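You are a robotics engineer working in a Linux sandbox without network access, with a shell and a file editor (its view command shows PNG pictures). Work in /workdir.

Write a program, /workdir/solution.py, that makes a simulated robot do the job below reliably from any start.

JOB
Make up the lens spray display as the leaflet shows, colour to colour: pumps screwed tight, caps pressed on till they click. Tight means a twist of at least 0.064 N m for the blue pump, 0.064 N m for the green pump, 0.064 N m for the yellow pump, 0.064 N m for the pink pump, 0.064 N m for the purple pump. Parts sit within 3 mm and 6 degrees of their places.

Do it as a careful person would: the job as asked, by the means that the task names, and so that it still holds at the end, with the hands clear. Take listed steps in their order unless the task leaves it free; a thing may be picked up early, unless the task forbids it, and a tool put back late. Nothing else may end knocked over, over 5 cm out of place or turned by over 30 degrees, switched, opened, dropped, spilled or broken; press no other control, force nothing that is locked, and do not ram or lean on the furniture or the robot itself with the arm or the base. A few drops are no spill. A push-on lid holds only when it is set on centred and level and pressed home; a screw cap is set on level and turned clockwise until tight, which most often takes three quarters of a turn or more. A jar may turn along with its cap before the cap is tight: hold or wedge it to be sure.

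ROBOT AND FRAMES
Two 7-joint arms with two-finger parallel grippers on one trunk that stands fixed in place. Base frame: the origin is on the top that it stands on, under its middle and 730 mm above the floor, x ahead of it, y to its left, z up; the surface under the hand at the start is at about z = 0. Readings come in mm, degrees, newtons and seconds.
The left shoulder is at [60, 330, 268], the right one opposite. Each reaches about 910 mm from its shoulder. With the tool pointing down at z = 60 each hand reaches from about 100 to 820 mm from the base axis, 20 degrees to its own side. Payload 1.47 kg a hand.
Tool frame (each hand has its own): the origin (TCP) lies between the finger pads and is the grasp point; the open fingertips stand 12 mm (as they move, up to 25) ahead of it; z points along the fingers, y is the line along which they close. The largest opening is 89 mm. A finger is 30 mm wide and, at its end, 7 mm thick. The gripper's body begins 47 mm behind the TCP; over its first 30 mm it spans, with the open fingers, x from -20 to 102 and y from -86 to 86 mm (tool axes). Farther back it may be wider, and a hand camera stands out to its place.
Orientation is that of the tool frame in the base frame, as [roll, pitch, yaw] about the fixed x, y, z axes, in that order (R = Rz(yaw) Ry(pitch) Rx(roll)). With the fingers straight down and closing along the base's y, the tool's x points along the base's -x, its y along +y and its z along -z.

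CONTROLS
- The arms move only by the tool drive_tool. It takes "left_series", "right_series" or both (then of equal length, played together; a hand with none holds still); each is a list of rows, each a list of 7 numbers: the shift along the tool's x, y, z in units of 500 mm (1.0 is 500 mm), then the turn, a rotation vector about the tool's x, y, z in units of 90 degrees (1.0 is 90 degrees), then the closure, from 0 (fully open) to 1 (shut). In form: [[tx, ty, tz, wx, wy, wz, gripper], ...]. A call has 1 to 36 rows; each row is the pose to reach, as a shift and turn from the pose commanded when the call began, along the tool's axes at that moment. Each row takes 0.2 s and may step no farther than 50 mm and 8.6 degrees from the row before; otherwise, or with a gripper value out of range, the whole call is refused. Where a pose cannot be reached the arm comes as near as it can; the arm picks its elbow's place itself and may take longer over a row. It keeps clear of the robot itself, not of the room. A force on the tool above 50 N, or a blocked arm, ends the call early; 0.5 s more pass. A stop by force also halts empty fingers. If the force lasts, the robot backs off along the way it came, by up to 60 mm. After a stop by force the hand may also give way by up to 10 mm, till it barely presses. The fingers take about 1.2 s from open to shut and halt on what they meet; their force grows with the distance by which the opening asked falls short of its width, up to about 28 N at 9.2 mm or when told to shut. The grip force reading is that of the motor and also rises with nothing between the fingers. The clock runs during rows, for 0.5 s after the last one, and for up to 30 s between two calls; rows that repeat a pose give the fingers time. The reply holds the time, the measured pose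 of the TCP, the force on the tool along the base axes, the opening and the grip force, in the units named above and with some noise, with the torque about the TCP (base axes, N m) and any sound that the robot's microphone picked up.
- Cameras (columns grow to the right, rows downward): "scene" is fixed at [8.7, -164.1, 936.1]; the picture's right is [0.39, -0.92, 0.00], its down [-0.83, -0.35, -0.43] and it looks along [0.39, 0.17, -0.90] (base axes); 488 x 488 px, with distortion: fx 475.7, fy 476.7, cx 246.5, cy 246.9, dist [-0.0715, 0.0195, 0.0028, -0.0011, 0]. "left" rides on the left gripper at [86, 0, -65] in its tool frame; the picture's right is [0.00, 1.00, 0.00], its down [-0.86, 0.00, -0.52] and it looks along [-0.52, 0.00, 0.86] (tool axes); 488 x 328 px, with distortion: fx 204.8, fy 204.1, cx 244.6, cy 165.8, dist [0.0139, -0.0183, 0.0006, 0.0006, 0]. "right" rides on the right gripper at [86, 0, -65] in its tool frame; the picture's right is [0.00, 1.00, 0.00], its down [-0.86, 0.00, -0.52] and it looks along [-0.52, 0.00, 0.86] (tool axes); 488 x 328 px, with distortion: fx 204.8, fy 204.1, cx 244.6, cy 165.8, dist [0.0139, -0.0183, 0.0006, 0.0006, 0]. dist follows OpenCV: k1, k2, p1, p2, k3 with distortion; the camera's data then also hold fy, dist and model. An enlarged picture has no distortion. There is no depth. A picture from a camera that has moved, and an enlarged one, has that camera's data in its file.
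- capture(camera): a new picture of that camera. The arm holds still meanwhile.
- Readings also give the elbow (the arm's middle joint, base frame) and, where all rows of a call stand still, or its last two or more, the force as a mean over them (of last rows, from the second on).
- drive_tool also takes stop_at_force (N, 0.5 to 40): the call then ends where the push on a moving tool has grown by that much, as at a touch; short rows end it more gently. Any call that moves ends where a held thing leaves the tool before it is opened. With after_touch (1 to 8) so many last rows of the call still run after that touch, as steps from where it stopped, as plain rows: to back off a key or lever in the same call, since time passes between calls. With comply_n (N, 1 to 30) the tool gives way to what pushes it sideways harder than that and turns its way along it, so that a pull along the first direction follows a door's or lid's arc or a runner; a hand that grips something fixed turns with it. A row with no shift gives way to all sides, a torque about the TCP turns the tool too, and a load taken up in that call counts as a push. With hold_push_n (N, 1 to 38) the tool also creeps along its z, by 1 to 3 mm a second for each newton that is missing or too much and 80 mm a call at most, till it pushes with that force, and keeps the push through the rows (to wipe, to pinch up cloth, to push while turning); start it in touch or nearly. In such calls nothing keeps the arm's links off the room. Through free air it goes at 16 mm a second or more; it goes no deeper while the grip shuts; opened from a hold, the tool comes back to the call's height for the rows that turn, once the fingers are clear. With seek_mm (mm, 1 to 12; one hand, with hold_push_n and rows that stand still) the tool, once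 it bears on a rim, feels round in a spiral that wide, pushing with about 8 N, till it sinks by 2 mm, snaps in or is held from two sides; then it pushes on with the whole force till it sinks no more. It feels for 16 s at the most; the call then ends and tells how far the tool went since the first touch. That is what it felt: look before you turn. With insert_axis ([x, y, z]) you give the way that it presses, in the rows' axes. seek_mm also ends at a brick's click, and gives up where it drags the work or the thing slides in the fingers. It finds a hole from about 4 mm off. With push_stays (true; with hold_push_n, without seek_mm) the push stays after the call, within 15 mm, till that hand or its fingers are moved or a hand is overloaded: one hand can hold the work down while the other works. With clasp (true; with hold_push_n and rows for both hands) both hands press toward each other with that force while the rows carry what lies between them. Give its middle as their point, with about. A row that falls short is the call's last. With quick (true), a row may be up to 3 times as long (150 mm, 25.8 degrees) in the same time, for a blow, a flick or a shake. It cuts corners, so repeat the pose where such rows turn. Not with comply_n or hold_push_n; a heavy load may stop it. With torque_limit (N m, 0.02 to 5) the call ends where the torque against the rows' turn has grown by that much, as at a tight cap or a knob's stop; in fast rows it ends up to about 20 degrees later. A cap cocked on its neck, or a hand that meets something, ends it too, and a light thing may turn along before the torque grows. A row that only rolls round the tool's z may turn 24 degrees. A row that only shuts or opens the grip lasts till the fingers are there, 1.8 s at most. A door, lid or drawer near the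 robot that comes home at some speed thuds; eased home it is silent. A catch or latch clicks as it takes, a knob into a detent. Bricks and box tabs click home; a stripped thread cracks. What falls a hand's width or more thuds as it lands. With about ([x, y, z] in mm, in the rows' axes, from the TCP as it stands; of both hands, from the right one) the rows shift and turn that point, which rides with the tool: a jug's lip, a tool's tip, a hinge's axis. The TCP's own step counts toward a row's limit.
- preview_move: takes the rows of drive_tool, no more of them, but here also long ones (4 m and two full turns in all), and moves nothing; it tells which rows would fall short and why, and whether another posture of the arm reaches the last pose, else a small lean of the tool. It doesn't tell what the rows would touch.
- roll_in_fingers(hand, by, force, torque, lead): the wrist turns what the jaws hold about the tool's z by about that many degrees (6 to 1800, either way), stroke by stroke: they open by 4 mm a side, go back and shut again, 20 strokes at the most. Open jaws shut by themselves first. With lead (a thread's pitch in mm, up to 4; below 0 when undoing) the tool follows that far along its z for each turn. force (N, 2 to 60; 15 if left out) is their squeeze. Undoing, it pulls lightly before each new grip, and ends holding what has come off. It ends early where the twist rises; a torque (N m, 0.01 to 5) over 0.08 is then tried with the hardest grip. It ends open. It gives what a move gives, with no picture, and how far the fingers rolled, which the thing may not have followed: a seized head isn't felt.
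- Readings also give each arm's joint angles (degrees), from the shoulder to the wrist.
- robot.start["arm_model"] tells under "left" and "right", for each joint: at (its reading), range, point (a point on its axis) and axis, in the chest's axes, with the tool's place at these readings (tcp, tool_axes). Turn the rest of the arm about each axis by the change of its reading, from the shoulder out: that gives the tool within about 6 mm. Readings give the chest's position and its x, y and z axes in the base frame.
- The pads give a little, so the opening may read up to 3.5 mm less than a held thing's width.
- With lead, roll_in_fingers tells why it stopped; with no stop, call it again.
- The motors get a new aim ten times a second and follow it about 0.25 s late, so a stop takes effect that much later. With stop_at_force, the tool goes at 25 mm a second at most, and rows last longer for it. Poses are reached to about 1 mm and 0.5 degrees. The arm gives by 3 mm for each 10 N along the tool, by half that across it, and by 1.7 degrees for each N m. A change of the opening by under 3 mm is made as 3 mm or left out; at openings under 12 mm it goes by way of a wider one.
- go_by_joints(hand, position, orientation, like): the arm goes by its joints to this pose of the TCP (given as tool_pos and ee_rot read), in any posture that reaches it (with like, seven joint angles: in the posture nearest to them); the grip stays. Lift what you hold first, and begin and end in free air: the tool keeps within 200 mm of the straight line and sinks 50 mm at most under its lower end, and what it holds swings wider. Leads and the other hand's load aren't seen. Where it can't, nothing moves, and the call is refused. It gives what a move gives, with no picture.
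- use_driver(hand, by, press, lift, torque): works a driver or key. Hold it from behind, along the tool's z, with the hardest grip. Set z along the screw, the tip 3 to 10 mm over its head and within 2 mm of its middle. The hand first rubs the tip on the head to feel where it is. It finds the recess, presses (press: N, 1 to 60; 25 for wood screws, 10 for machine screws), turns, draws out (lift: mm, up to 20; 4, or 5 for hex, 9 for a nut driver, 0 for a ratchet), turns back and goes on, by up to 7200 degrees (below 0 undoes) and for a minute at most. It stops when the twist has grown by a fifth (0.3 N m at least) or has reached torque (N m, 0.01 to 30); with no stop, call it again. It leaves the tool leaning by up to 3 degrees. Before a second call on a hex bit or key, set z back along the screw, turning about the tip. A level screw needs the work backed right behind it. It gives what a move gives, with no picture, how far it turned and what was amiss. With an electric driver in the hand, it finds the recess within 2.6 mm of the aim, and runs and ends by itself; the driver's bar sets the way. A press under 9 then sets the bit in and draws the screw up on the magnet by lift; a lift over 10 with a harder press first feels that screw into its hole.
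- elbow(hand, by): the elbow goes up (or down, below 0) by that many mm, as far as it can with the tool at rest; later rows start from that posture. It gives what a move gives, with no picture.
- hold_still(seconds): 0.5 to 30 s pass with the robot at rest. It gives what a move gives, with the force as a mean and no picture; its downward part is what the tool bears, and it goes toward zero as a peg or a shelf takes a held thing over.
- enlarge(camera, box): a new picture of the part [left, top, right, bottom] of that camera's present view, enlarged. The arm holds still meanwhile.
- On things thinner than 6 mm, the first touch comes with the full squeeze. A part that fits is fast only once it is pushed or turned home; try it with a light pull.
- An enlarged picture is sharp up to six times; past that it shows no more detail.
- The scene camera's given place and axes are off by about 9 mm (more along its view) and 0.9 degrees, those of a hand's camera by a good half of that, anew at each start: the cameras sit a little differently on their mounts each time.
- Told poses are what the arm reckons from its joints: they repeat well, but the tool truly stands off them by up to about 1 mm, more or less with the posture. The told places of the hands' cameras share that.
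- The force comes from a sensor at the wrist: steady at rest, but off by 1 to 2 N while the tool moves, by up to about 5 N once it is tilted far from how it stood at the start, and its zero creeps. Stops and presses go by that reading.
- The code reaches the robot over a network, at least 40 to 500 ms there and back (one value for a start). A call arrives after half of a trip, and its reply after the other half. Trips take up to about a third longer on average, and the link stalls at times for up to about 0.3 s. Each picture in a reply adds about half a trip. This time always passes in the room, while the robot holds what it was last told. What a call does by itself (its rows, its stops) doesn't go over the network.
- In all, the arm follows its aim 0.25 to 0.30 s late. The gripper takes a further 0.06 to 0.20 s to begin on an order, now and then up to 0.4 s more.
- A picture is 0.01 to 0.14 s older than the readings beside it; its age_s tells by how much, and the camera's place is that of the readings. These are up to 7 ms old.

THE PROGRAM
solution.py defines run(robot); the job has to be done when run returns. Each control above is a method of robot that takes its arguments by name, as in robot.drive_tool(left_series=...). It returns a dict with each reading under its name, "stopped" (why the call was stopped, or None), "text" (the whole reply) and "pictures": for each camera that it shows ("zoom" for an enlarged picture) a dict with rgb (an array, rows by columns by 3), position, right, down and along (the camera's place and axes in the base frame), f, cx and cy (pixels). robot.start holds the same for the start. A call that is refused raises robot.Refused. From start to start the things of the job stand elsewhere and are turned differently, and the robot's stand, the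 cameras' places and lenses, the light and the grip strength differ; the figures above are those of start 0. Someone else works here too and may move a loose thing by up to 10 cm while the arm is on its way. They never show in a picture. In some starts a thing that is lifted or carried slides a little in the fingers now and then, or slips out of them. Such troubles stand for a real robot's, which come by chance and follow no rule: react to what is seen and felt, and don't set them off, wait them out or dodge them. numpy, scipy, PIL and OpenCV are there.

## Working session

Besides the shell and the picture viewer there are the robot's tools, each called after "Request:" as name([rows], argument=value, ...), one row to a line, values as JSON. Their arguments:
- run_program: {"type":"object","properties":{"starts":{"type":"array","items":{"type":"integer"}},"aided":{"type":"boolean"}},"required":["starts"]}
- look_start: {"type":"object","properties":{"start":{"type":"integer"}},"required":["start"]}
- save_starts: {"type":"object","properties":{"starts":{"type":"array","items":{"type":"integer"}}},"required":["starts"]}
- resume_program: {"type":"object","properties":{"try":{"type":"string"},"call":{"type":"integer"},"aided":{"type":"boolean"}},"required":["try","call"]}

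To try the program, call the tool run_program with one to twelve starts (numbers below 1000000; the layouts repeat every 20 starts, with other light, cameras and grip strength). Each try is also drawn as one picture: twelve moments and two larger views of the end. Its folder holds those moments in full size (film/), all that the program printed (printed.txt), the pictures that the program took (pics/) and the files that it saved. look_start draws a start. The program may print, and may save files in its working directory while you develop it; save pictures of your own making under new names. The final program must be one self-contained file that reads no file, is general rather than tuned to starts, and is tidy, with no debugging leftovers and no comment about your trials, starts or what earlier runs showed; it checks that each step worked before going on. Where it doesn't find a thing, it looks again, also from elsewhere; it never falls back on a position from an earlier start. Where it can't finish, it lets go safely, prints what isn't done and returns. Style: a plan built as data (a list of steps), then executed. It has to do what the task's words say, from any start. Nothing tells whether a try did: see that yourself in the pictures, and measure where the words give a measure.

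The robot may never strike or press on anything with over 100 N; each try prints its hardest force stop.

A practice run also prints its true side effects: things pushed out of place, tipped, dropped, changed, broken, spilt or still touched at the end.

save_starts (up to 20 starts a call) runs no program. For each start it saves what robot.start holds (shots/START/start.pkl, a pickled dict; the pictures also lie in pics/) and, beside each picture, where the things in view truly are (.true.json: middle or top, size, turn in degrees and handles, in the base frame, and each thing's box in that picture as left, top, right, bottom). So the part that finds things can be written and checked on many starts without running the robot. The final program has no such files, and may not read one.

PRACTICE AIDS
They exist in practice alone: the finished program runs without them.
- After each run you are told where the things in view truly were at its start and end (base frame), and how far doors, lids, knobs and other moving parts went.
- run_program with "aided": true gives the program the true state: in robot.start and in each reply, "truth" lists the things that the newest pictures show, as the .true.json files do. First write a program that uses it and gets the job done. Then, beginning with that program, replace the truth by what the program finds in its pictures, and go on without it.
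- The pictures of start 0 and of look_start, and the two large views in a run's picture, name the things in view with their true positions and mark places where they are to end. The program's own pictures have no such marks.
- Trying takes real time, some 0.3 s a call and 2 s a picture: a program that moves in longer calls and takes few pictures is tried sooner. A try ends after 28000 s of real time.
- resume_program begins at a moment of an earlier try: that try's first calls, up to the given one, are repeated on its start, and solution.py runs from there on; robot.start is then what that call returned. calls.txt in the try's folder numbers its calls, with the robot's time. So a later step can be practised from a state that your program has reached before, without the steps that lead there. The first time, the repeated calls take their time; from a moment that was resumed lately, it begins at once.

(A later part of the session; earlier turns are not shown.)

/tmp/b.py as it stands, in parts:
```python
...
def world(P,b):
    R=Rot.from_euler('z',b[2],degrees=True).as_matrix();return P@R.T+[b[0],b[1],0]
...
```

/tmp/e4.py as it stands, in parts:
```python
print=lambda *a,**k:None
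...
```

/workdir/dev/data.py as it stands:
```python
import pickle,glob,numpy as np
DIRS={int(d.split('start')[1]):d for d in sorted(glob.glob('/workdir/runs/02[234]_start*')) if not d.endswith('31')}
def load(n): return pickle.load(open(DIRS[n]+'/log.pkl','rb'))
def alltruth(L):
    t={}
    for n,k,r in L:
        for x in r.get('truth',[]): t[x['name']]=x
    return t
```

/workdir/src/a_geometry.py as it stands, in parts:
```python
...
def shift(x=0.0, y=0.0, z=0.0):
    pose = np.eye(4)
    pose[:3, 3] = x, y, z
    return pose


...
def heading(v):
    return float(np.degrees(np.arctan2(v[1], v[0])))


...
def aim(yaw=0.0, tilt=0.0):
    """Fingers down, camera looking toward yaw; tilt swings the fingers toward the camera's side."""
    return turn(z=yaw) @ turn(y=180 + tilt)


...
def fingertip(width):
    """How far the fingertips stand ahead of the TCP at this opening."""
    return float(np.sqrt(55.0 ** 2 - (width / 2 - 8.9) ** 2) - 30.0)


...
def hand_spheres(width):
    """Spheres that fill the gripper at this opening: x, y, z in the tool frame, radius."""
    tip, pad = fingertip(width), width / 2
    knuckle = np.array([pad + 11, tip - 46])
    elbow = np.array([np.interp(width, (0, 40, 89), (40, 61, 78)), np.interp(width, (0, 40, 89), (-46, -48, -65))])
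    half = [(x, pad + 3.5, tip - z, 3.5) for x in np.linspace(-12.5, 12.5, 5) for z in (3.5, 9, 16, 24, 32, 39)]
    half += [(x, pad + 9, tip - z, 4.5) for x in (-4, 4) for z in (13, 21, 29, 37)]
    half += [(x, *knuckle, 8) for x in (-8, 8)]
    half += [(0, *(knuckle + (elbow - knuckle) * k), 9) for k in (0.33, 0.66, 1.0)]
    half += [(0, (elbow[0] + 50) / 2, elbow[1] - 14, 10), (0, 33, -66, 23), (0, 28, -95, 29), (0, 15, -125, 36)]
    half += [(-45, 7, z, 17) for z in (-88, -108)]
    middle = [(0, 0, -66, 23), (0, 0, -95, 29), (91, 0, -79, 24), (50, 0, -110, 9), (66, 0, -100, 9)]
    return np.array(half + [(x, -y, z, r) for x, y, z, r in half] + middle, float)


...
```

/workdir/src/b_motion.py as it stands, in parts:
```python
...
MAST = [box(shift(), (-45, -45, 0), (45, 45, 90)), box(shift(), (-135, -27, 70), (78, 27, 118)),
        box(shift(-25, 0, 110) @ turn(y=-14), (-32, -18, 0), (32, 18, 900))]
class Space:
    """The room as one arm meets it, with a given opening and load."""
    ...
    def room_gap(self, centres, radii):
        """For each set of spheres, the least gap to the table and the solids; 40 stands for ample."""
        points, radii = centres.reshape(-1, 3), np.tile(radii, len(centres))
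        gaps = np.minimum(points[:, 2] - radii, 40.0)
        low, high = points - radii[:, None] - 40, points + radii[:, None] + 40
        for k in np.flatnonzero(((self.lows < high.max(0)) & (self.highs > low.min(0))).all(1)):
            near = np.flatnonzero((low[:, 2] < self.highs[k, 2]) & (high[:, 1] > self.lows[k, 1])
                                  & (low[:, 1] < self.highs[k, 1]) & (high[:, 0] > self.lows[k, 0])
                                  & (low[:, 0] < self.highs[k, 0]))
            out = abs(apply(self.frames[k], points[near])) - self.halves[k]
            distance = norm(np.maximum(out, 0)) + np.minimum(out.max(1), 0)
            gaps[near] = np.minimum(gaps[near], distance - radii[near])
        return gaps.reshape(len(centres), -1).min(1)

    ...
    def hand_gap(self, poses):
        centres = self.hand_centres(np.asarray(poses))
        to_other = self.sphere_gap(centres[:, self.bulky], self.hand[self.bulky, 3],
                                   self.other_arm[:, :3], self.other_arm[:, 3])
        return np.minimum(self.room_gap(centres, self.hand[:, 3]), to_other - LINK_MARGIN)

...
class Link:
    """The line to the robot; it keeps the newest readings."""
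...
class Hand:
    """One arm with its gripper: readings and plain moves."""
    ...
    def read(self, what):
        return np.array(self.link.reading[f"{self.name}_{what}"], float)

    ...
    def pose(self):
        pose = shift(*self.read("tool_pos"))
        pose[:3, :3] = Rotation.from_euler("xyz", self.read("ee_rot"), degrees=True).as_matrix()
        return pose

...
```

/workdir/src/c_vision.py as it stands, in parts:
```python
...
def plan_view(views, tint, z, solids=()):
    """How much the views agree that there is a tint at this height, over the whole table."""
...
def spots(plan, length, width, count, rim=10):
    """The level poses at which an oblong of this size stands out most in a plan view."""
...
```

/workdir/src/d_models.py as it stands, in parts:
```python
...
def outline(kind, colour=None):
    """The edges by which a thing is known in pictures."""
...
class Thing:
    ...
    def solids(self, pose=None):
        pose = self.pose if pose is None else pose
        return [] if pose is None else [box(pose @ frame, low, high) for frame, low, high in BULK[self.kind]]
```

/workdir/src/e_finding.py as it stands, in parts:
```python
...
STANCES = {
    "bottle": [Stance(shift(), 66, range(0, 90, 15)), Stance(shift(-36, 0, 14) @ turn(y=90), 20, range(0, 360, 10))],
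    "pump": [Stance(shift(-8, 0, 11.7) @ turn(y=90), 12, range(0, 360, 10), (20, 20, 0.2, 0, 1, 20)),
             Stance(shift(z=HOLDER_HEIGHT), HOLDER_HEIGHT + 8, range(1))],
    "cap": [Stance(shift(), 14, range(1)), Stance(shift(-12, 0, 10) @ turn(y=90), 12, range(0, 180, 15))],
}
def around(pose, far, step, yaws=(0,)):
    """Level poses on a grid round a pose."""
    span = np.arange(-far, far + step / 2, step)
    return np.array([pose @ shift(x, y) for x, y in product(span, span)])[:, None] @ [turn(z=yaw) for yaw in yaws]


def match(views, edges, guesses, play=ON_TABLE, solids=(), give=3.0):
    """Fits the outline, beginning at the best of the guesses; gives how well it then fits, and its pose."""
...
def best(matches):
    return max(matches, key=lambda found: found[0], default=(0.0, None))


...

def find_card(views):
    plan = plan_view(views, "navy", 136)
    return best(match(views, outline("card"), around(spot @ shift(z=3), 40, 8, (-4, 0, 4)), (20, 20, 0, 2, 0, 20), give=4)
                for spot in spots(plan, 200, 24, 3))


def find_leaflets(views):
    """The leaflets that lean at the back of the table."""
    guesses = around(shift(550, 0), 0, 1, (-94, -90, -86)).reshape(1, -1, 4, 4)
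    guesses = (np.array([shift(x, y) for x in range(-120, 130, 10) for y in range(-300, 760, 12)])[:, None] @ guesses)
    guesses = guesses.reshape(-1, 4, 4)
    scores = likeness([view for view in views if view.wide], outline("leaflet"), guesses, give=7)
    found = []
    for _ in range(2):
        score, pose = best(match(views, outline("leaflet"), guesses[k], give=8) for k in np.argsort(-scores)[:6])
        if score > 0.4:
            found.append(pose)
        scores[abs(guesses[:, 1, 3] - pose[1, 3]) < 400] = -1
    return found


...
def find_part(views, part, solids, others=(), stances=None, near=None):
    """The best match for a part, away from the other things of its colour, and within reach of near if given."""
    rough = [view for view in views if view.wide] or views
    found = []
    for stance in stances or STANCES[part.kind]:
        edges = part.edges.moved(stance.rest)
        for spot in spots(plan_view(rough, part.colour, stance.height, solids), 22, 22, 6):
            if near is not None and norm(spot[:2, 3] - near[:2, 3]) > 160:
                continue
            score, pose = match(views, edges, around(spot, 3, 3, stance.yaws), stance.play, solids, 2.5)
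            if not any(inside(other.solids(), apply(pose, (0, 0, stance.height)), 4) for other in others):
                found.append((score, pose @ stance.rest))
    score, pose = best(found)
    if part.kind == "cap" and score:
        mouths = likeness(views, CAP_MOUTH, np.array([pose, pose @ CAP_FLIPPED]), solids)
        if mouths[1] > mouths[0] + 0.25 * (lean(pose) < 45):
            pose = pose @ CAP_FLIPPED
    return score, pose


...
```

View /workdir/pics/a.png

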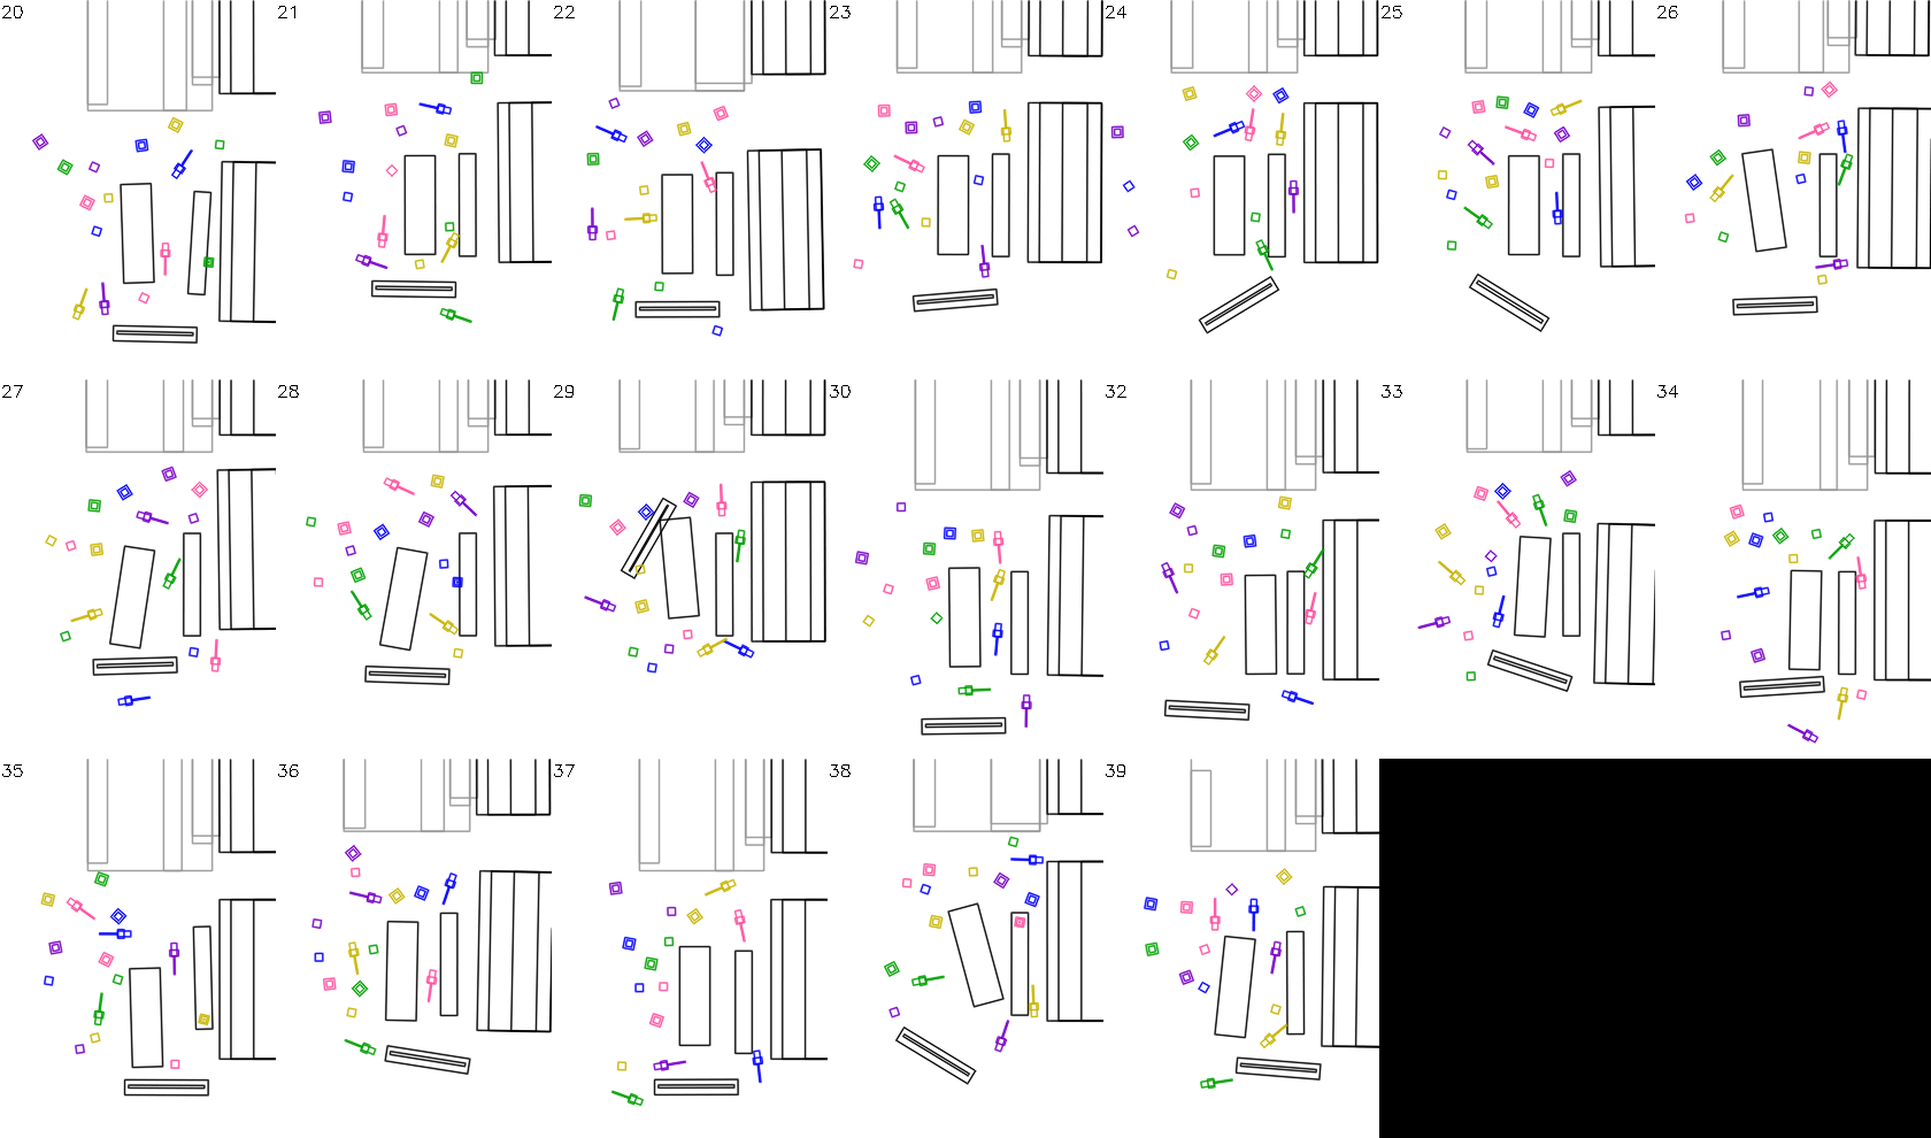

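```bash
cd /workdir; python3 - <<'E'
s=open('src/e_finding.py').read()
a=s.index('def find_card');b=s.index('def find_leaflets')
s=s[:a]+'''def find_card(views):
    """The card in its stand, by the stand's wood or by the card's dark band."""
    guesses = spots(plan_view(views, "wood", 4), 220, 40, 10) + spots(plan_view(views, "navy", 136), 200, 24, 2)
    return best(match(views, outline("card"), around(spot @ shift(z=3), 24, 8, (-4, 0, 4)), (20, 20, 0, 2, 0, 20), give=4)
                for spot in guesses)


'''+s[b:]
s=s.replace('''    for stance in stances or STANCES[part.kind]:
''','''    for stance in stances or STANCES[part.kind]:
        if best(found)[0] > 0.6:
            break
''').replace('''                found.append((score, pose @ stance.rest))
''','''                found.append((score, pose @ stance.rest))
            if best(found)[0] > 0.6:
                break
''')
open('src/e_finding.py','w').write(s)
s=open('src/a_geometry.py').read()
s=s.replace('''    half += [(x, pad + 9, tip - z, 4.5)''','''    half += [(x, pad + y, tip - 0.5, 0.5) for x in (-14.5, 14.5) for y in (0.5, 6.5)]
    half += [(x, pad + 9, tip - z, 4.5)''')
open('src/a_geometry.py','w').write(s)
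s=open('src/b_motion.py').read()
s=s.replace("gaps = np.minimum(points[:, 2] - radii, 40.0)","gaps = np.minimum((points[:, 2] - radii) * np.where(radii < 5, 4, 1), 40.0)")
open('src/b_motion.py','w').write(s)
E
cat > src/f_grasps.py <<'E'


# ---------------------------------------------------------------- grasps

@dataclass
class Grip:
    """How a kind of thing is held: its width, the heights on its axis at which the pads may meet it,
    how far the fingers may reach past that point, and the turn after which it is the same again."""
    width: float
    heights: tuple
    depths: tuple
    period: int


GRIPS = {"bottle": Grip(28, (58, 48), (17, 11, 7), 90), "pump": Grip(23, (8, 12), (9.2, 6, 4), 15),
         "cap": Grip(20, (16, 20), (10, 7.5, 5), 15), "card": Grip(3, (150,), (30,), 180),
         "holder": Grip(44, (46,), (22, 14), 180)}
MOST_LEAN = 62.0


def grasps(thing):
    """Ways to hold a thing as it lies: the tool's poses in the thing's frame, and what each has against it."""
    grip, up = GRIPS[thing.kind], thing.pose[2, :3]
    lying = abs(up[2]) < 0.7
    if lying:
        rolls = (0,) if thing.kind == "bottle" else (0, -7, 7, -14, 14)
        facing = 90 * round(heading(up) / 90) if thing.kind == "bottle" else heading(up)
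        turns = [(facing + half + roll, abs(roll)) for half in (0, 180) for roll in rolls]
    else:
        turns = [(angle, 0) for angle in range(0, 360, grip.period)]
    poses, costs = [], []
    for (angle, roll), tilt in product(turns, range(-180, 180, 10)):
        attitude = aim(angle, tilt)
        down = -up @ attitude[:3, :3]
        if down[2] < np.cos(np.radians(MOST_LEAN)):
            continue
        for (k, height), (j, depth) in product(enumerate(grip.heights), enumerate(grip.depths)):
            aside = np.sign(down[0]) * max(0, 15 - depth / max(2 * abs(down[0]), 1e-3))
            behind = (depth - (15 - abs(aside)) * abs(down[0])) / down[2]
            poses.append(shift(z=height) @ attitude @ shift(-aside, 0, behind - fingertip(grip.width)))
            costs.append(roll + 4 * k + 6 * j)
    return np.array(poses), np.array(costs, float)
E
python3 /tmp/t11.py > /tmp/o.txt; grep -v '\[\]$' /tmp/o.txt; head -3 /tmp/o.txt
cat > /tmp/t12.py <<'E'
exec(open('/workdir/dev/off.py').read())
WORLD=pickle.load(open('/workdir/dev/world.pkl','rb'))
class R: pass
for n,(th,cl) in WORLD.items():
    st=load(n)[0][2];r=R();r.start=st;h=Hand(Link(r),'left')
    th=[Thing(*t) for t in th];b=th[0].pose;out=[]
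    for p in th:
        if p.kind not in('bottle','pump','cap'):continue
        G,c=grasps(p);P=p.pose@G;res=[]
        lam=np.degrees(np.arccos(np.clip(-P[:,2,2],-1,1)));pl=np.degrees(np.arccos(np.clip(-G[:,2,2],-1,1)))
        for mode in ('start','step','noholder'):
            S=MAST+cl
            for t in th:
                if t is p or (mode=='noholder' and t.kind=='holder'):continue
                if mode!='start' and t.kind=='bottle' and p.kind!='bottle': S=S+t.solids(b@POCKETS[t.colour])
                elif mode!='start' and t.kind=='pump' and p.kind=='cap': S=S+t.solids(b@POCKETS[t.colour]@shift(z=66))
                else: S=S+t.solids()
            g=Space(h.arm,S,np.array([[0,0,2000,1.]]),GRIPS[p.kind].width+6).hand_gap(P)
            res+=[g[c<13].max(),g[(c<13)&(pl<65)].max()]
        if min(res[2:4])<4: out.append(f'{p} {np.round(res).astype(int)}')
    print(n,'; '.join(out))
E
python3 /tmp/t12.py
```

```text
21 5 16 [([585.0, 80.0], -90), ([575.0, 625.0], -90)] 5 ['blue pump 0.73 2.8 91']
36 5 8 [([533.0, 55.0], -91), ([528.0, 624.0], -90)] 5 ['pink cap 0.70 2.5 0']
39 4 17 [([577.0, 14.0], -91), ([575.0, 575.0], -90)] 5 ['blue bottle 0.43 0.8 0']
20 4 19 [([577.0, 525.0], -90), ([580.0, -75.0], -91)] 5 []
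21 5 16 [([585.0, 80.0], -90), ([575.0, 625.0], -90)] 5 ['blue pump 0.73 2.8 91']
22 5 11 [([519.0, -46.0], -89), ([525.0, 575.0], -90)] 4 []
20 purple pump [26 -7 26 -7 26 -7]
21 green pump [20 -2 20 -2 20 -2]; yellow pump [ -7 -13  -7 -13  13  11]; yellow cap [11 11  2  2  2  2]
22 yellow pump [25 22 22  4 22  4]; pink pump [ -8 -13  -8 -13  20  20]
23 pink pump [28 28 28 -8 28 -8]; purple pump [ 11 -15  11 -15  29 -15]
24 green pump [-11 -11 -11 -11  22  18]; pink pump [-1 -1 -1 -1 -1 -1]; purple pump [-7 -9 -7 -9  5  3]
25 blue pump [-13 -14 -13 -14  21  21]; green pump [31 31 31  0 31  0]
26 green pump [-2 -2 -2 -2 12  0]; purple pump [-4 -7 -4 -7 23 -3]
27 yellow pump [30 29 30 -5 30 -5]
28 yellow pump [ 6 -8  6 -8 31 31]
29 blue pump [12  2 12  2 14  2]; green pump [-8 -8 -8 -8  9  2]
30 blue pump [-1 -2 -1 -2 19 19]; yellow pump [-1 -4 -1 -4 23 23]
32 green pump [ 4 -2  4 -2 14 14]; pink pump [-10 -13 -10 -13  14  14]
33 blue pump [17 -2  1 -2  1 -2]; pink pump [34 31 33 -1 33 -1]
34 blue pump [32 32 32  2 32  2]; yellow pump [13  3 13  3 13 11]; pink pump [-11 -11 -11 -11  14   7]
35 
36 green pump [ 32 -21  32 -21  32 -21]; pink pump [-3 -8 -3 -8 11 11]
37 blue pump [ 6 -5  6 -5 14 12]; green pump [31  0 31  0 31  0]
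38 blue pump [ 23 -13  23 -13  23 -13]; yellow pump [-12 -12 -12 -12  12   8]
39 yellow pump [ 19 -10  19 -10  28 -10]; purple pump [-1 -4 -1 -4 29 29]
```

```bash
cd /workdir; ls; wc -l src/*.py; cat src/a_geometry.py src/b_motion.py
```

```text
dev
last.sh
mont.py
pics
runs
shots
solution.py
src
start0
truth.py
  191 src/a_geometry.py
  278 src/b_motion.py
  267 src/c_vision.py
  102 src/d_models.py
  161 src/e_finding.py
   42 src/f_grasps.py
 1041 total
"""Makes up the lens spray display: bottles, pumps, caps and header card.

Lengths are in mm, angles in degrees, forces in N. A pose is a 4 x 4 matrix in the base frame.
"""
import re
from dataclasses import dataclass, field
from functools import lru_cache
from itertools import permutations, product

import cv2
import numpy as np
from scipy.ndimage import gaussian_filter1d, map_coordinates
from scipy.optimize import least_squares, linear_sum_assignment
from scipy.spatial.transform import Rotation

HANDS = ("left", "right")
COLOURS = ("blue", "green", "yellow", "pink", "purple")


class Trouble(Exception):
    """A step did not go as planned; it may be tried again."""


# ---------------------------------------------------------------- poses

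def shift(x=0.0, y=0.0, z=0.0):
    pose = np.eye(4)
    pose[:3, 3] = x, y, z
    return pose


def turn(x=0.0, y=0.0, z=0.0):
    """The turn by a rotation vector."""
    pose = np.eye(4)
    pose[:3, :3] = Rotation.from_rotvec([x, y, z], degrees=True).as_matrix()
    return pose


def inverse(pose):
    return np.linalg.inv(pose)


def apply(pose, points):
    return np.asarray(points, float) @ pose[:3, :3].T + pose[:3, 3]


def rotvec(pose):
    return Rotation.from_matrix(pose[..., :3, :3]).as_rotvec(degrees=True)


def norm(v):
    return np.linalg.norm(v, axis=-1)


def heading(v):
    return float(np.degrees(np.arctan2(v[1], v[0])))


def lean(pose):
    """How far the pose's z is from upright."""
    return float(np.degrees(np.arccos(np.clip(pose[2, 2], -1, 1))))


def wrap(angle, period=360.0):
    return (angle + period / 2) % period - period / 2


def flat(x, y, yaw=0.0, z=0.0):
    return shift(x, y, z) @ turn(z=yaw)


def between(a, b, part):
    """The pose that lies a part of the way from a to b."""
    step = inverse(a) @ b
    return a @ shift(*step[:3, 3] * part) @ turn(*rotvec(step) * part)


def aim(yaw=0.0, tilt=0.0):
    """Fingers down, camera looking toward yaw; tilt swings the fingers toward the camera's side."""
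    return turn(z=yaw) @ turn(y=180 + tilt)


# ---------------------------------------------------------------- the arms

FULL_OPENING = 89.0
FINGER_HALF_WIDTH = 16.0

# Spheres round the links of the outstretched arm: link, x, y, z from the shoulder, radius.
LINK_SPHERES = np.array(
    [(0, 0, 0, z, 50) for z in (-235, -195, -155, -115)]
    + [(1, 0, 0, z, 50) for z in (-75, -35, 0)]
    + [(2, 0, y, z, 48) for y, z in ((45, 0), (85, 0), (85, 55), (80, 110), (40, 110), (0, 110), (0, 155))]
    + [(3, x, 0, z, 48) for x, z in ((0, 200), (25, 245), (52, 293))]
    + [(4, x, y, z, 45) for x, y, z in ((52, -45, 293), (52, -85, 293), (15, -85, 335), (-25, -80, 380),
                                       (-25, -40, 380), (-25, 0, 380), (-25, 0, 425))]
    + [(5, -25, y, z, r) for y, z, r in ((0, 470, 42), (-25, 515, 38), (-60, 550, 34), (-70, 590, 34), (-60, 635, 42))]
    + [(6, x, 0, z, 43) for x, z in ((-25, 635), (-65, 635), (-101, 610), (-101, 650), (-101, 690))]
    + [(7, -101, 0, 730, 42)], float)


def fingertip(width):
    """How far the fingertips stand ahead of the TCP at this opening."""
    return float(np.sqrt(55.0 ** 2 - (width / 2 - 8.9) ** 2) - 30.0)


@lru_cache(maxsize=None)
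def hand_spheres(width):
    """Spheres that fill the gripper at this opening: x, y, z in the tool frame, radius."""
    tip, pad = fingertip(width), width / 2
    knuckle = np.array([pad + 11, tip - 46])
    elbow = np.array([np.interp(width, (0, 40, 89), (40, 61, 78)), np.interp(width, (0, 40, 89), (-46, -48, -65))])
    half = [(x, pad + 3.5, tip - z, 3.5) for x in np.linspace(-12.5, 12.5, 5) for z in (3.5, 9, 16, 24, 32, 39)]
    half += [(x, pad + y, tip - 0.5, 0.5) for x in (-14.5, 14.5) for y in (0.5, 6.5)]
    half += [(x, pad + 9, tip - z, 4.5) for x in (-4, 4) for z in (13, 21, 29, 37)]
    half += [(x, *knuckle, 8) for x in (-8, 8)]
    half += [(0, *(knuckle + (elbow - knuckle) * k), 9) for k in (0.33, 0.66, 1.0)]
    half += [(0, (elbow[0] + 50) / 2, elbow[1] - 14, 10), (0, 33, -66, 23), (0, 28, -95, 29), (0, 15, -125, 36)]
    half += [(-45, 7, z, 17) for z in (-88, -108)]
    middle = [(0, 0, -66, 23), (0, 0, -95, 29), (91, 0, -79, 24), (50, 0, -110, 9), (66, 0, -100, 9)]
    return np.array(half + [(x, -y, z, r) for x, y, z, r in half] + middle, float)


class Arm:
    """Forward and inverse kinematics of one arm, for many postures at once."""

    def __init__(self, model, chest):
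        axes = np.array(model["axis"]) @ chest[:3, :3].T
        axes /= norm(axes)[:, None]
        points = apply(chest, model["point"])
        self.set_joints(axes, points)
        upright = self.links(-np.array([model["at"]]))[0]
        tool = chest @ shift(*model["tcp"])
        tool[:3, :3] = Rotation.from_matrix(chest[:3, :3] @ np.transpose(model["tool_axes"])).as_matrix()
        self.tool_upright = upright[7] @ tool
        self.set_joints(np.einsum("jab,jb->ja", upright[:7, :3, :3], axes),
                        np.array([apply(link, point) for link, point in zip(upright, points)]))
        self.low, self.high = np.transpose(model["range"])
        self.shoulder = self.points[0]
        self.side = np.sign(self.shoulder[1] - chest[1, 3])
        self.sphere_link = LINK_SPHERES[:, 0].astype(int)
        self.sphere_centres = self.shoulder + LINK_SPHERES[:, 1:4] * (1, -self.side, 1) @ chest[:3, :3].T

    def set_joints(self, axes, points):
        self.axes, self.points = axes, points
        self.twists = np.zeros((7, 4, 4))
        self.twists[:, :3, :3] = np.cross(np.eye(3), axes[:, None])
        self.twists[:, :3, 3] = np.cross(points, axes)

    def links(self, joints):
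        """For each posture, how the base and the seven links have moved from the outstretched arm."""
        angles = np.radians(joints)[..., None, None]
        steps = np.eye(4) + np.sin(angles) * self.twists + (1 - np.cos(angles)) * (self.twists @ self.twists)
        chain = [np.broadcast_to(np.eye(4), (len(joints), 4, 4))]
        for j in range(7):
            chain.append(chain[-1] @ steps[:, j])
        return np.stack(chain, 1)

    def tool(self, joints):
        return self.links(joints)[:, 7] @ self.tool_upright

    def spheres(self, joints):
        """The centres of the link spheres, and the tool's pose, for each posture."""
        links = self.links(joints)
        moved = links[:, self.sphere_link]
        centres = np.einsum("nsab,sb->nsa", moved[..., :3, :3], self.sphere_centres) + moved[..., :3, 3]
        return centres, links[:, 7] @ self.tool_upright

    def slack(self, joints):
        """How far each posture is from the nearest end of a joint's range."""
        return np.minimum(joints - self.low, self.high - joints).min(-1)

    def solve(self, poses, seeds, rounds=40, ease=0.0):
        """Postures near the seeds that reach the poses, and which of them do. Ease leads off the joints' ends."""
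        joints = np.array(seeds, float)
        middle, span = (self.low + self.high) / 2, (self.high - self.low) / 2
        for k in range(rounds + 1):
            links = self.links(joints)
            tool = links[:, 7] @ self.tool_upright
            error = np.c_[(poses[..., :3, 3] - tool[:, :3, 3]) / 300,
                          np.radians(rotvec(poses[..., :3, :3] @ tool[:, :3, :3].transpose(0, 2, 1)))]
            if k == rounds:
                return joints, norm(error) < 2e-3
            axes = np.einsum("njab,jb->nja", links[:, :7, :3, :3], self.axes)
            points = np.einsum("njab,jb->nja", links[:, :7, :3, :3], self.points) + links[:, :7, :3, 3]
            jacobian = np.concatenate([np.cross(axes, tool[:, None, :3, 3] - points) / 300, axes], 2)
            pull = -ease * ((joints - middle) / span) ** 5 * (k < rounds - 6)
            error -= np.einsum("nja,nj->na", jacobian, pull)
            gram = jacobian.transpose(0, 2, 1) @ jacobian + 1e-3 * np.eye(6)
            step = np.degrees((jacobian @ np.linalg.solve(gram, error[..., None]))[..., 0] + pull)
            step /= np.maximum(1, abs(step).max(1) / 25)[:, None]
            joints = np.clip(joints + step, self.low + 2, self.high - 2)


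# ---------------------------------------------------------------- keeping clear

LINK_MARGIN = 8.0
TRAVEL_MARGIN = 14.0
JOINT_SLACK = 8.0
MOST_LEAN_OF_BOTTLE = 25.0


def box(pose, low, high):
    """A solid: the frame of its middle, and its half sizes."""
    low, high = np.array(low, float), np.array(high, float)
    return pose @ shift(*(low + high) / 2), (high - low) / 2


# The camera mast on the trunk.
MAST = [box(shift(), (-45, -45, 0), (45, 45, 90)), box(shift(), (-135, -27, 70), (78, 27, 118)),
        box(shift(-25, 0, 110) @ turn(y=-14), (-32, -18, 0), (32, 18, 900))]


class Space:
    """The room as one arm meets it, with a given opening and load."""

    def __init__(self, arm, solids, other_arm, width, load=None):
        self.arm, self.other_arm = arm, other_arm
        self.frames = np.array([inverse(pose) for pose, _ in solids])
        self.halves = np.array([half for _, half in solids])
        reach = np.array([abs(pose[:3, :3]) @ half for pose, half in solids])
        middles = np.array([pose[:3, 3] for pose, _ in solids])
        self.lows, self.highs = middles - reach, middles + reach
        self.hand = hand_spheres(round(width))
        if load is not None:
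            self.hand = np.vstack([self.hand, load])
        self.bulky = (self.hand[:, 3] > 8) | (np.arange(len(self.hand)) % 7 == 0)

    def room_gap(self, centres, radii):
        """For each set of spheres, the least gap to the table and the solids; 40 stands for ample."""
        points, radii = centres.reshape(-1, 3), np.tile(radii, len(centres))
        gaps = np.minimum((points[:, 2] - radii) * np.where(radii < 5, 4, 1), 40.0)
        low, high = points - radii[:, None] - 40, points + radii[:, None] + 40
        for k in np.flatnonzero(((self.lows < high.max(0)) & (self.highs > low.min(0))).all(1)):
            near = np.flatnonzero((low[:, 2] < self.highs[k, 2]) & (high[:, 1] > self.lows[k, 1])
                                  & (low[:, 1] < self.highs[k, 1]) & (high[:, 0] > self.lows[k, 0])
                                  & (low[:, 0] < self.highs[k, 0]))
            out = abs(apply(self.frames[k], points[near])) - self.halves[k]
            distance = norm(np.maximum(out, 0)) + np.minimum(out.max(1), 0)
            gaps[near] = np.minimum(gaps[near], distance - radii[near])
        return gaps.reshape(len(centres), -1).min(1)

    @staticmethod
    def sphere_gap(a, a_radii, b, b_radii):
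        square = (a * a).sum(-1)[..., None] + (b * b).sum(-1)[..., None, :] - 2 * a @ np.swapaxes(b, -1, -2)
        return (np.sqrt(np.maximum(square, 0)) - a_radii[:, None] - b_radii).min((-1, -2))

    def hand_centres(self, poses):
        return self.hand[:, :3] @ poses[:, :3, :3].transpose(0, 2, 1) + poses[:, None, :3, 3]

    def hand_gap(self, poses):
        centres = self.hand_centres(np.asarray(poses))
        to_other = self.sphere_gap(centres[:, self.bulky], self.hand[self.bulky, 3],
                                   self.other_arm[:, :3], self.other_arm[:, 3])
        return np.minimum(self.room_gap(centres, self.hand[:, 3]), to_other - LINK_MARGIN)

    def link_gap(self, joints):
        """The least gap of the links to the room, to the other arm and to their own arm, less a margin."""
        centres, tool = self.arm.spheres(joints)
        link, radii = self.arm.sphere_link, LINK_SPHERES[:, 4]
        moving, outer, inner = link >= 2, link >= 6, link <= 3
        hand, hand_radii = self.hand_centres(tool)[:, self.bulky], self.hand[self.bulky, 3]
        forearm = (link == 4) | (link == 5)
        return np.min([
            self.room_gap(centres[:, moving], radii[moving]) - LINK_MARGIN,
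            self.sphere_gap(centres[:, moving], radii[moving], self.other_arm[:, :3], self.other_arm[:, 3]) - 20,
            self.sphere_gap(centres[:, outer], radii[outer], centres[:, inner], radii[inner]),
            self.sphere_gap(centres[:, forearm], radii[forearm], centres[:, link <= 1], radii[link <= 1]),
            self.sphere_gap(centres[:, link == 5], radii[link == 5], centres[:, link == 2], radii[link == 2]) + 10,
            self.sphere_gap(hand, hand_radii, centres[:, link <= 5], radii[link <= 5]) - LINK_MARGIN], 0)

    def follow(self, joints, poses):
        """Leads postures along straight moves through the poses: where they end, and their least slack."""
        slack = self.arm.slack(joints)
        for a, b in zip(poses, poses[1:]):
            step = inverse(a) @ b
            parts = int(max(norm(step[:3, 3]) / 35, norm(rotvec(step)) / 20)) + 1
            for k in range(1, parts + 1):
                if not (slack > 0).any():
                    return joints, slack
                before = joints
                joints, reached = self.arm.solve(between(a, b, k / parts), joints, rounds=4)
                smooth = abs(joints - before).max(1) < 32
                slack = np.where(reached & smooth & (self.link_gap(joints) > 0),
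                                 np.minimum(slack, self.arm.slack(joints)), -1)
        return joints, slack

    def postures(self, poses, near):
        """Postures at the first pose from which the arm can go straight through the others, best first."""
        natural = np.array([[50, -20, -20, 120, -10, 75, 0], [75, -35, -50, 125, -25, 85, 0],
                            [10, -20, 25, 125, 10, 75, 0], [40, 20, 0, 90, 0, 70, 0],
                            [100, -50, -75, 130, -50, 90, 0], [-20, -55, 65, 135, 45, 90, 0],
                            [50, -10, -20, 130, -70, 50, 0], [50, -10, 0, 130, 70, 50, 0],
                            [0, -60, 0, 150, 0, 100, 0], [95, 20, -10, 100, 0, 70, 0]], float)
        seeds = np.vstack([near, near] + [natural + (0, 0, 0, 0, 0, 0, roll) for roll in (-120, 0, 120)])
        seeds[1, 6] *= -1
        joints, reached = self.arm.solve(poses[0], seeds, rounds=28, ease=0.12)
        joints = joints[reached]
        if len(joints):
            joints = joints[self.link_gap(joints) > 4]
        if not len(joints):
            return joints
        _, slack = self.follow(joints, poses)
        odd = (abs(joints - natural[0]) * (0.5, 0.6, 0.6, 0.3, 0.6, 0.3, 0.1)).sum(1)
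        cost = odd + 0.25 * abs(joints - near).max(1) + 4 * np.maximum(0, 30 - slack)
        good = slack > JOINT_SLACK
        return joints[good][np.argsort(cost[good])]

    def route(self, start, goal, rng, upright=None):
        """Postures between which the joints can go straight from start to goal, or None.

        Upright is a direction in the tool frame that has to keep pointing up."""
        arm = self.arm
        ends = np.array([start, goal])
        margin = min(TRAVEL_MARGIN, 0.7 * self.hand_gap(arm.tool(ends)).min() - 0.5)
        link_margin = min(0.0, self.link_gap(ends).min() - 2)

        def clear(joints):
            tool = arm.tool(joints)
            far = np.minimum(*(norm(tool[:, :3, 3] - end[:3, 3]) for end in arm.tool(ends)))
            good = self.hand_gap(tool) > np.minimum(TRAVEL_MARGIN, margin + 0.15 * far)
            if upright is not None:
                good &= tool[:, 2, :3] @ upright > np.cos(np.radians(MOST_LEAN_OF_BOTTLE))
            return good & (self.link_gap(joints) > link_margin)

        def free(a, b):
            line = np.linspace(a, b, int(abs(b - a).max() / 1.5) + 3)[1:-1]
            return all(clear(line[k::4]).all() for k in (2, 0, 1, 3) if len(line[k::4]))

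        nodes, known = ends, {}
        for spread in (None, 0, 15, 35, 60):
            if spread is not None:
                parts = np.r_[0, 0, 0, 1, 1, 1, rng.random(24)][:, None]
                seeds = start + (goal - start) * parts + rng.normal(0, 1, (30, 7)) * spread
                poses = arm.tool(seeds)
                poses[:, 2, 3] = np.maximum(poses[:, 2, 3], ends_height := arm.tool(ends)[:, 2, 3].min())
                poses[:, 2, 3] += np.tile([40, 100, 190], 10) * (poses[:, 2, 3] < ends_height + 250)
                if upright is not None:
                    for pose in poses:
                        right = Rotation.align_vectors([0, 0, 1], pose[:3, :3] @ upright)[0]
                        pose[:3, :3] = right.as_matrix() @ pose[:3, :3]
                more, reached = arm.solve(poses, seeds, rounds=12)
                nodes = np.vstack([nodes, more[reached & clear(more)]])
            for _ in range(40):
                path = self.shortest(nodes, known)
                if path is None:
                    break
                for i, j in zip(path, path[1:]):
                    if (i, j) not in known:
                        known[i, j] = known[j, i] = free(nodes[i], nodes[j])
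                if all(known[edge] for edge in zip(path, path[1:])):
                    return nodes[path]
        return None

    @staticmethod
    def shortest(nodes, known):
        """The shortest way from node 0 to node 1 over edges not known to be blocked."""
        cost = norm((nodes[:, None] - nodes) * (1, 1, 1, 1, 0.7, 0.7, 0.4)) + 25
        for edge, is_free in known.items():
            cost[edge] = cost[edge] * 0.8 if is_free else np.inf
        total = np.r_[0, np.full(len(nodes) - 1, np.inf)]
        came = np.zeros(len(nodes), int)
        for _ in range(5):
            offer = total[:, None] + cost
            came = np.where(offer.min(0) < total, offer.argmin(0), came)
            total = np.minimum(total, offer.min(0))
        if not np.isfinite(total[1]):
            return None
        path = [1]
        while path[0]:
            path.insert(0, came[path[0]])
        return path


# ---------------------------------------------------------------- moving

class Link:
    """The line to the robot; it keeps the newest readings."""

    def __init__(self, robot):
        self.robot, self.reading = robot, robot.start

    def call(self, control, **arguments):
        try:
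            reply = getattr(self.robot, control)(**arguments)
        except self.robot.Refused as why:
            raise Trouble(f"{control} was refused: {why}") from None
        if "left_tool_pos" in reply:
            self.reading = reply
        return reply


class Hand:
    """One arm with its gripper: readings and plain moves."""

    def __init__(self, link, name):
        start = link.robot.start
        chest = shift(*start["chest position"])
        chest[:3, :3] = np.transpose(start["chest axes"])
        self.link, self.name = link, name
        self.arm = Arm(start["arm_model"][name], chest)
        self.ordered = self.pose
        self.closure = float(np.clip(1 - self.width / FULL_OPENING, 0, 1))

    def read(self, what):
        return np.array(self.link.reading[f"{self.name}_{what}"], float)

    @property
    def pose(self):
        pose = shift(*self.read("tool_pos"))
        pose[:3, :3] = Rotation.from_euler("xyz", self.read("ee_rot"), degrees=True).as_matrix()
        return pose

    @property
    def joints(self):
        return self.read("joint angles")

    @property
    def width(self):
        return float(self.read("gripper_width"))

    @property
    def force(self):
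        return self.read("contact_force")

    def spheres(self):
        centres, tool = self.arm.spheres(self.joints[None])
        hand = hand_spheres(round(self.width))
        hand = hand[(hand[:, 3] > 8) | (np.arange(len(hand)) % 5 == 0)]
        return np.r_[np.c_[centres[0], LINK_SPHERES[:, 4]], np.c_[apply(tool[0], hand[:, :3]), hand[:, 3] + 4]]

    def drive(self, poses, **options):
        """Plays the poses as rows."""
        steps = inverse(self.ordered) @ np.array(poses)
        rows = np.c_[steps[:, :3, 3] / 500, rotvec(steps) / 90, np.full(len(steps), self.closure)]
        reply = self.link.call("drive_tool", **{f"{self.name}_series": rows.tolist()}, **options)
        error = inverse(self.pose) @ poses[-1]
        astray = norm(error[:3, 3]) > 2.5 or norm(rotvec(error)) > 1.5
        self.ordered = self.pose if reply["stopped"] or astray else poses[-1]
        return reply

    def line(self, goal, pace=30.0, turn_pace=7.0, rest=0, **options):
        """Goes straight to the goal, pace mm a row, and rests there for so many rows."""
        step = inverse(self.ordered) @ goal
        count = int(min(36 - rest, max(norm(step[:3, 3]) / pace, norm(rotvec(step)) / turn_pace) + 1))
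        poses = [between(self.ordered, goal, k / count) for k in range(1, count + 1)]
        return self.drive(poses + [goal] * rest, **options)

    def grip(self, width):
        self.closure = float(np.clip(1 - width / FULL_OPENING, 0, 1))
        return self.drive([self.ordered])

    def swing(self, joints):
        """Goes to a posture by the joints; where that is refused, by rows along the same way."""
        pose = self.arm.tool(joints[None])[0]
        angles = Rotation.from_matrix(pose[:3, :3]).as_euler("xyz", degrees=True)
        try:
            reply = self.link.call("go_by_joints", hand=self.name, position=pose[:3, 3].tolist(),
                                   orientation=angles.tolist(), like=joints.tolist())
            self.ordered = self.pose if reply["stopped"] else pose
        except Trouble:
            way = self.arm.tool(np.linspace(self.joints, joints, 200))
            steps = inverse(way[:-1]) @ way[1:]
            rows = np.cumsum(np.maximum(norm(steps[:, :3, 3]) / 30, norm(rotvec(steps)) / 6))
            way = [*way[1:][np.diff(rows.astype(int), prepend=0) > 0], pose]
            for first in range(0, len(way), 36):
                reply = self.drive(way[first:first + 36])
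                if reply["stopped"]:
                    break
        return reply
```

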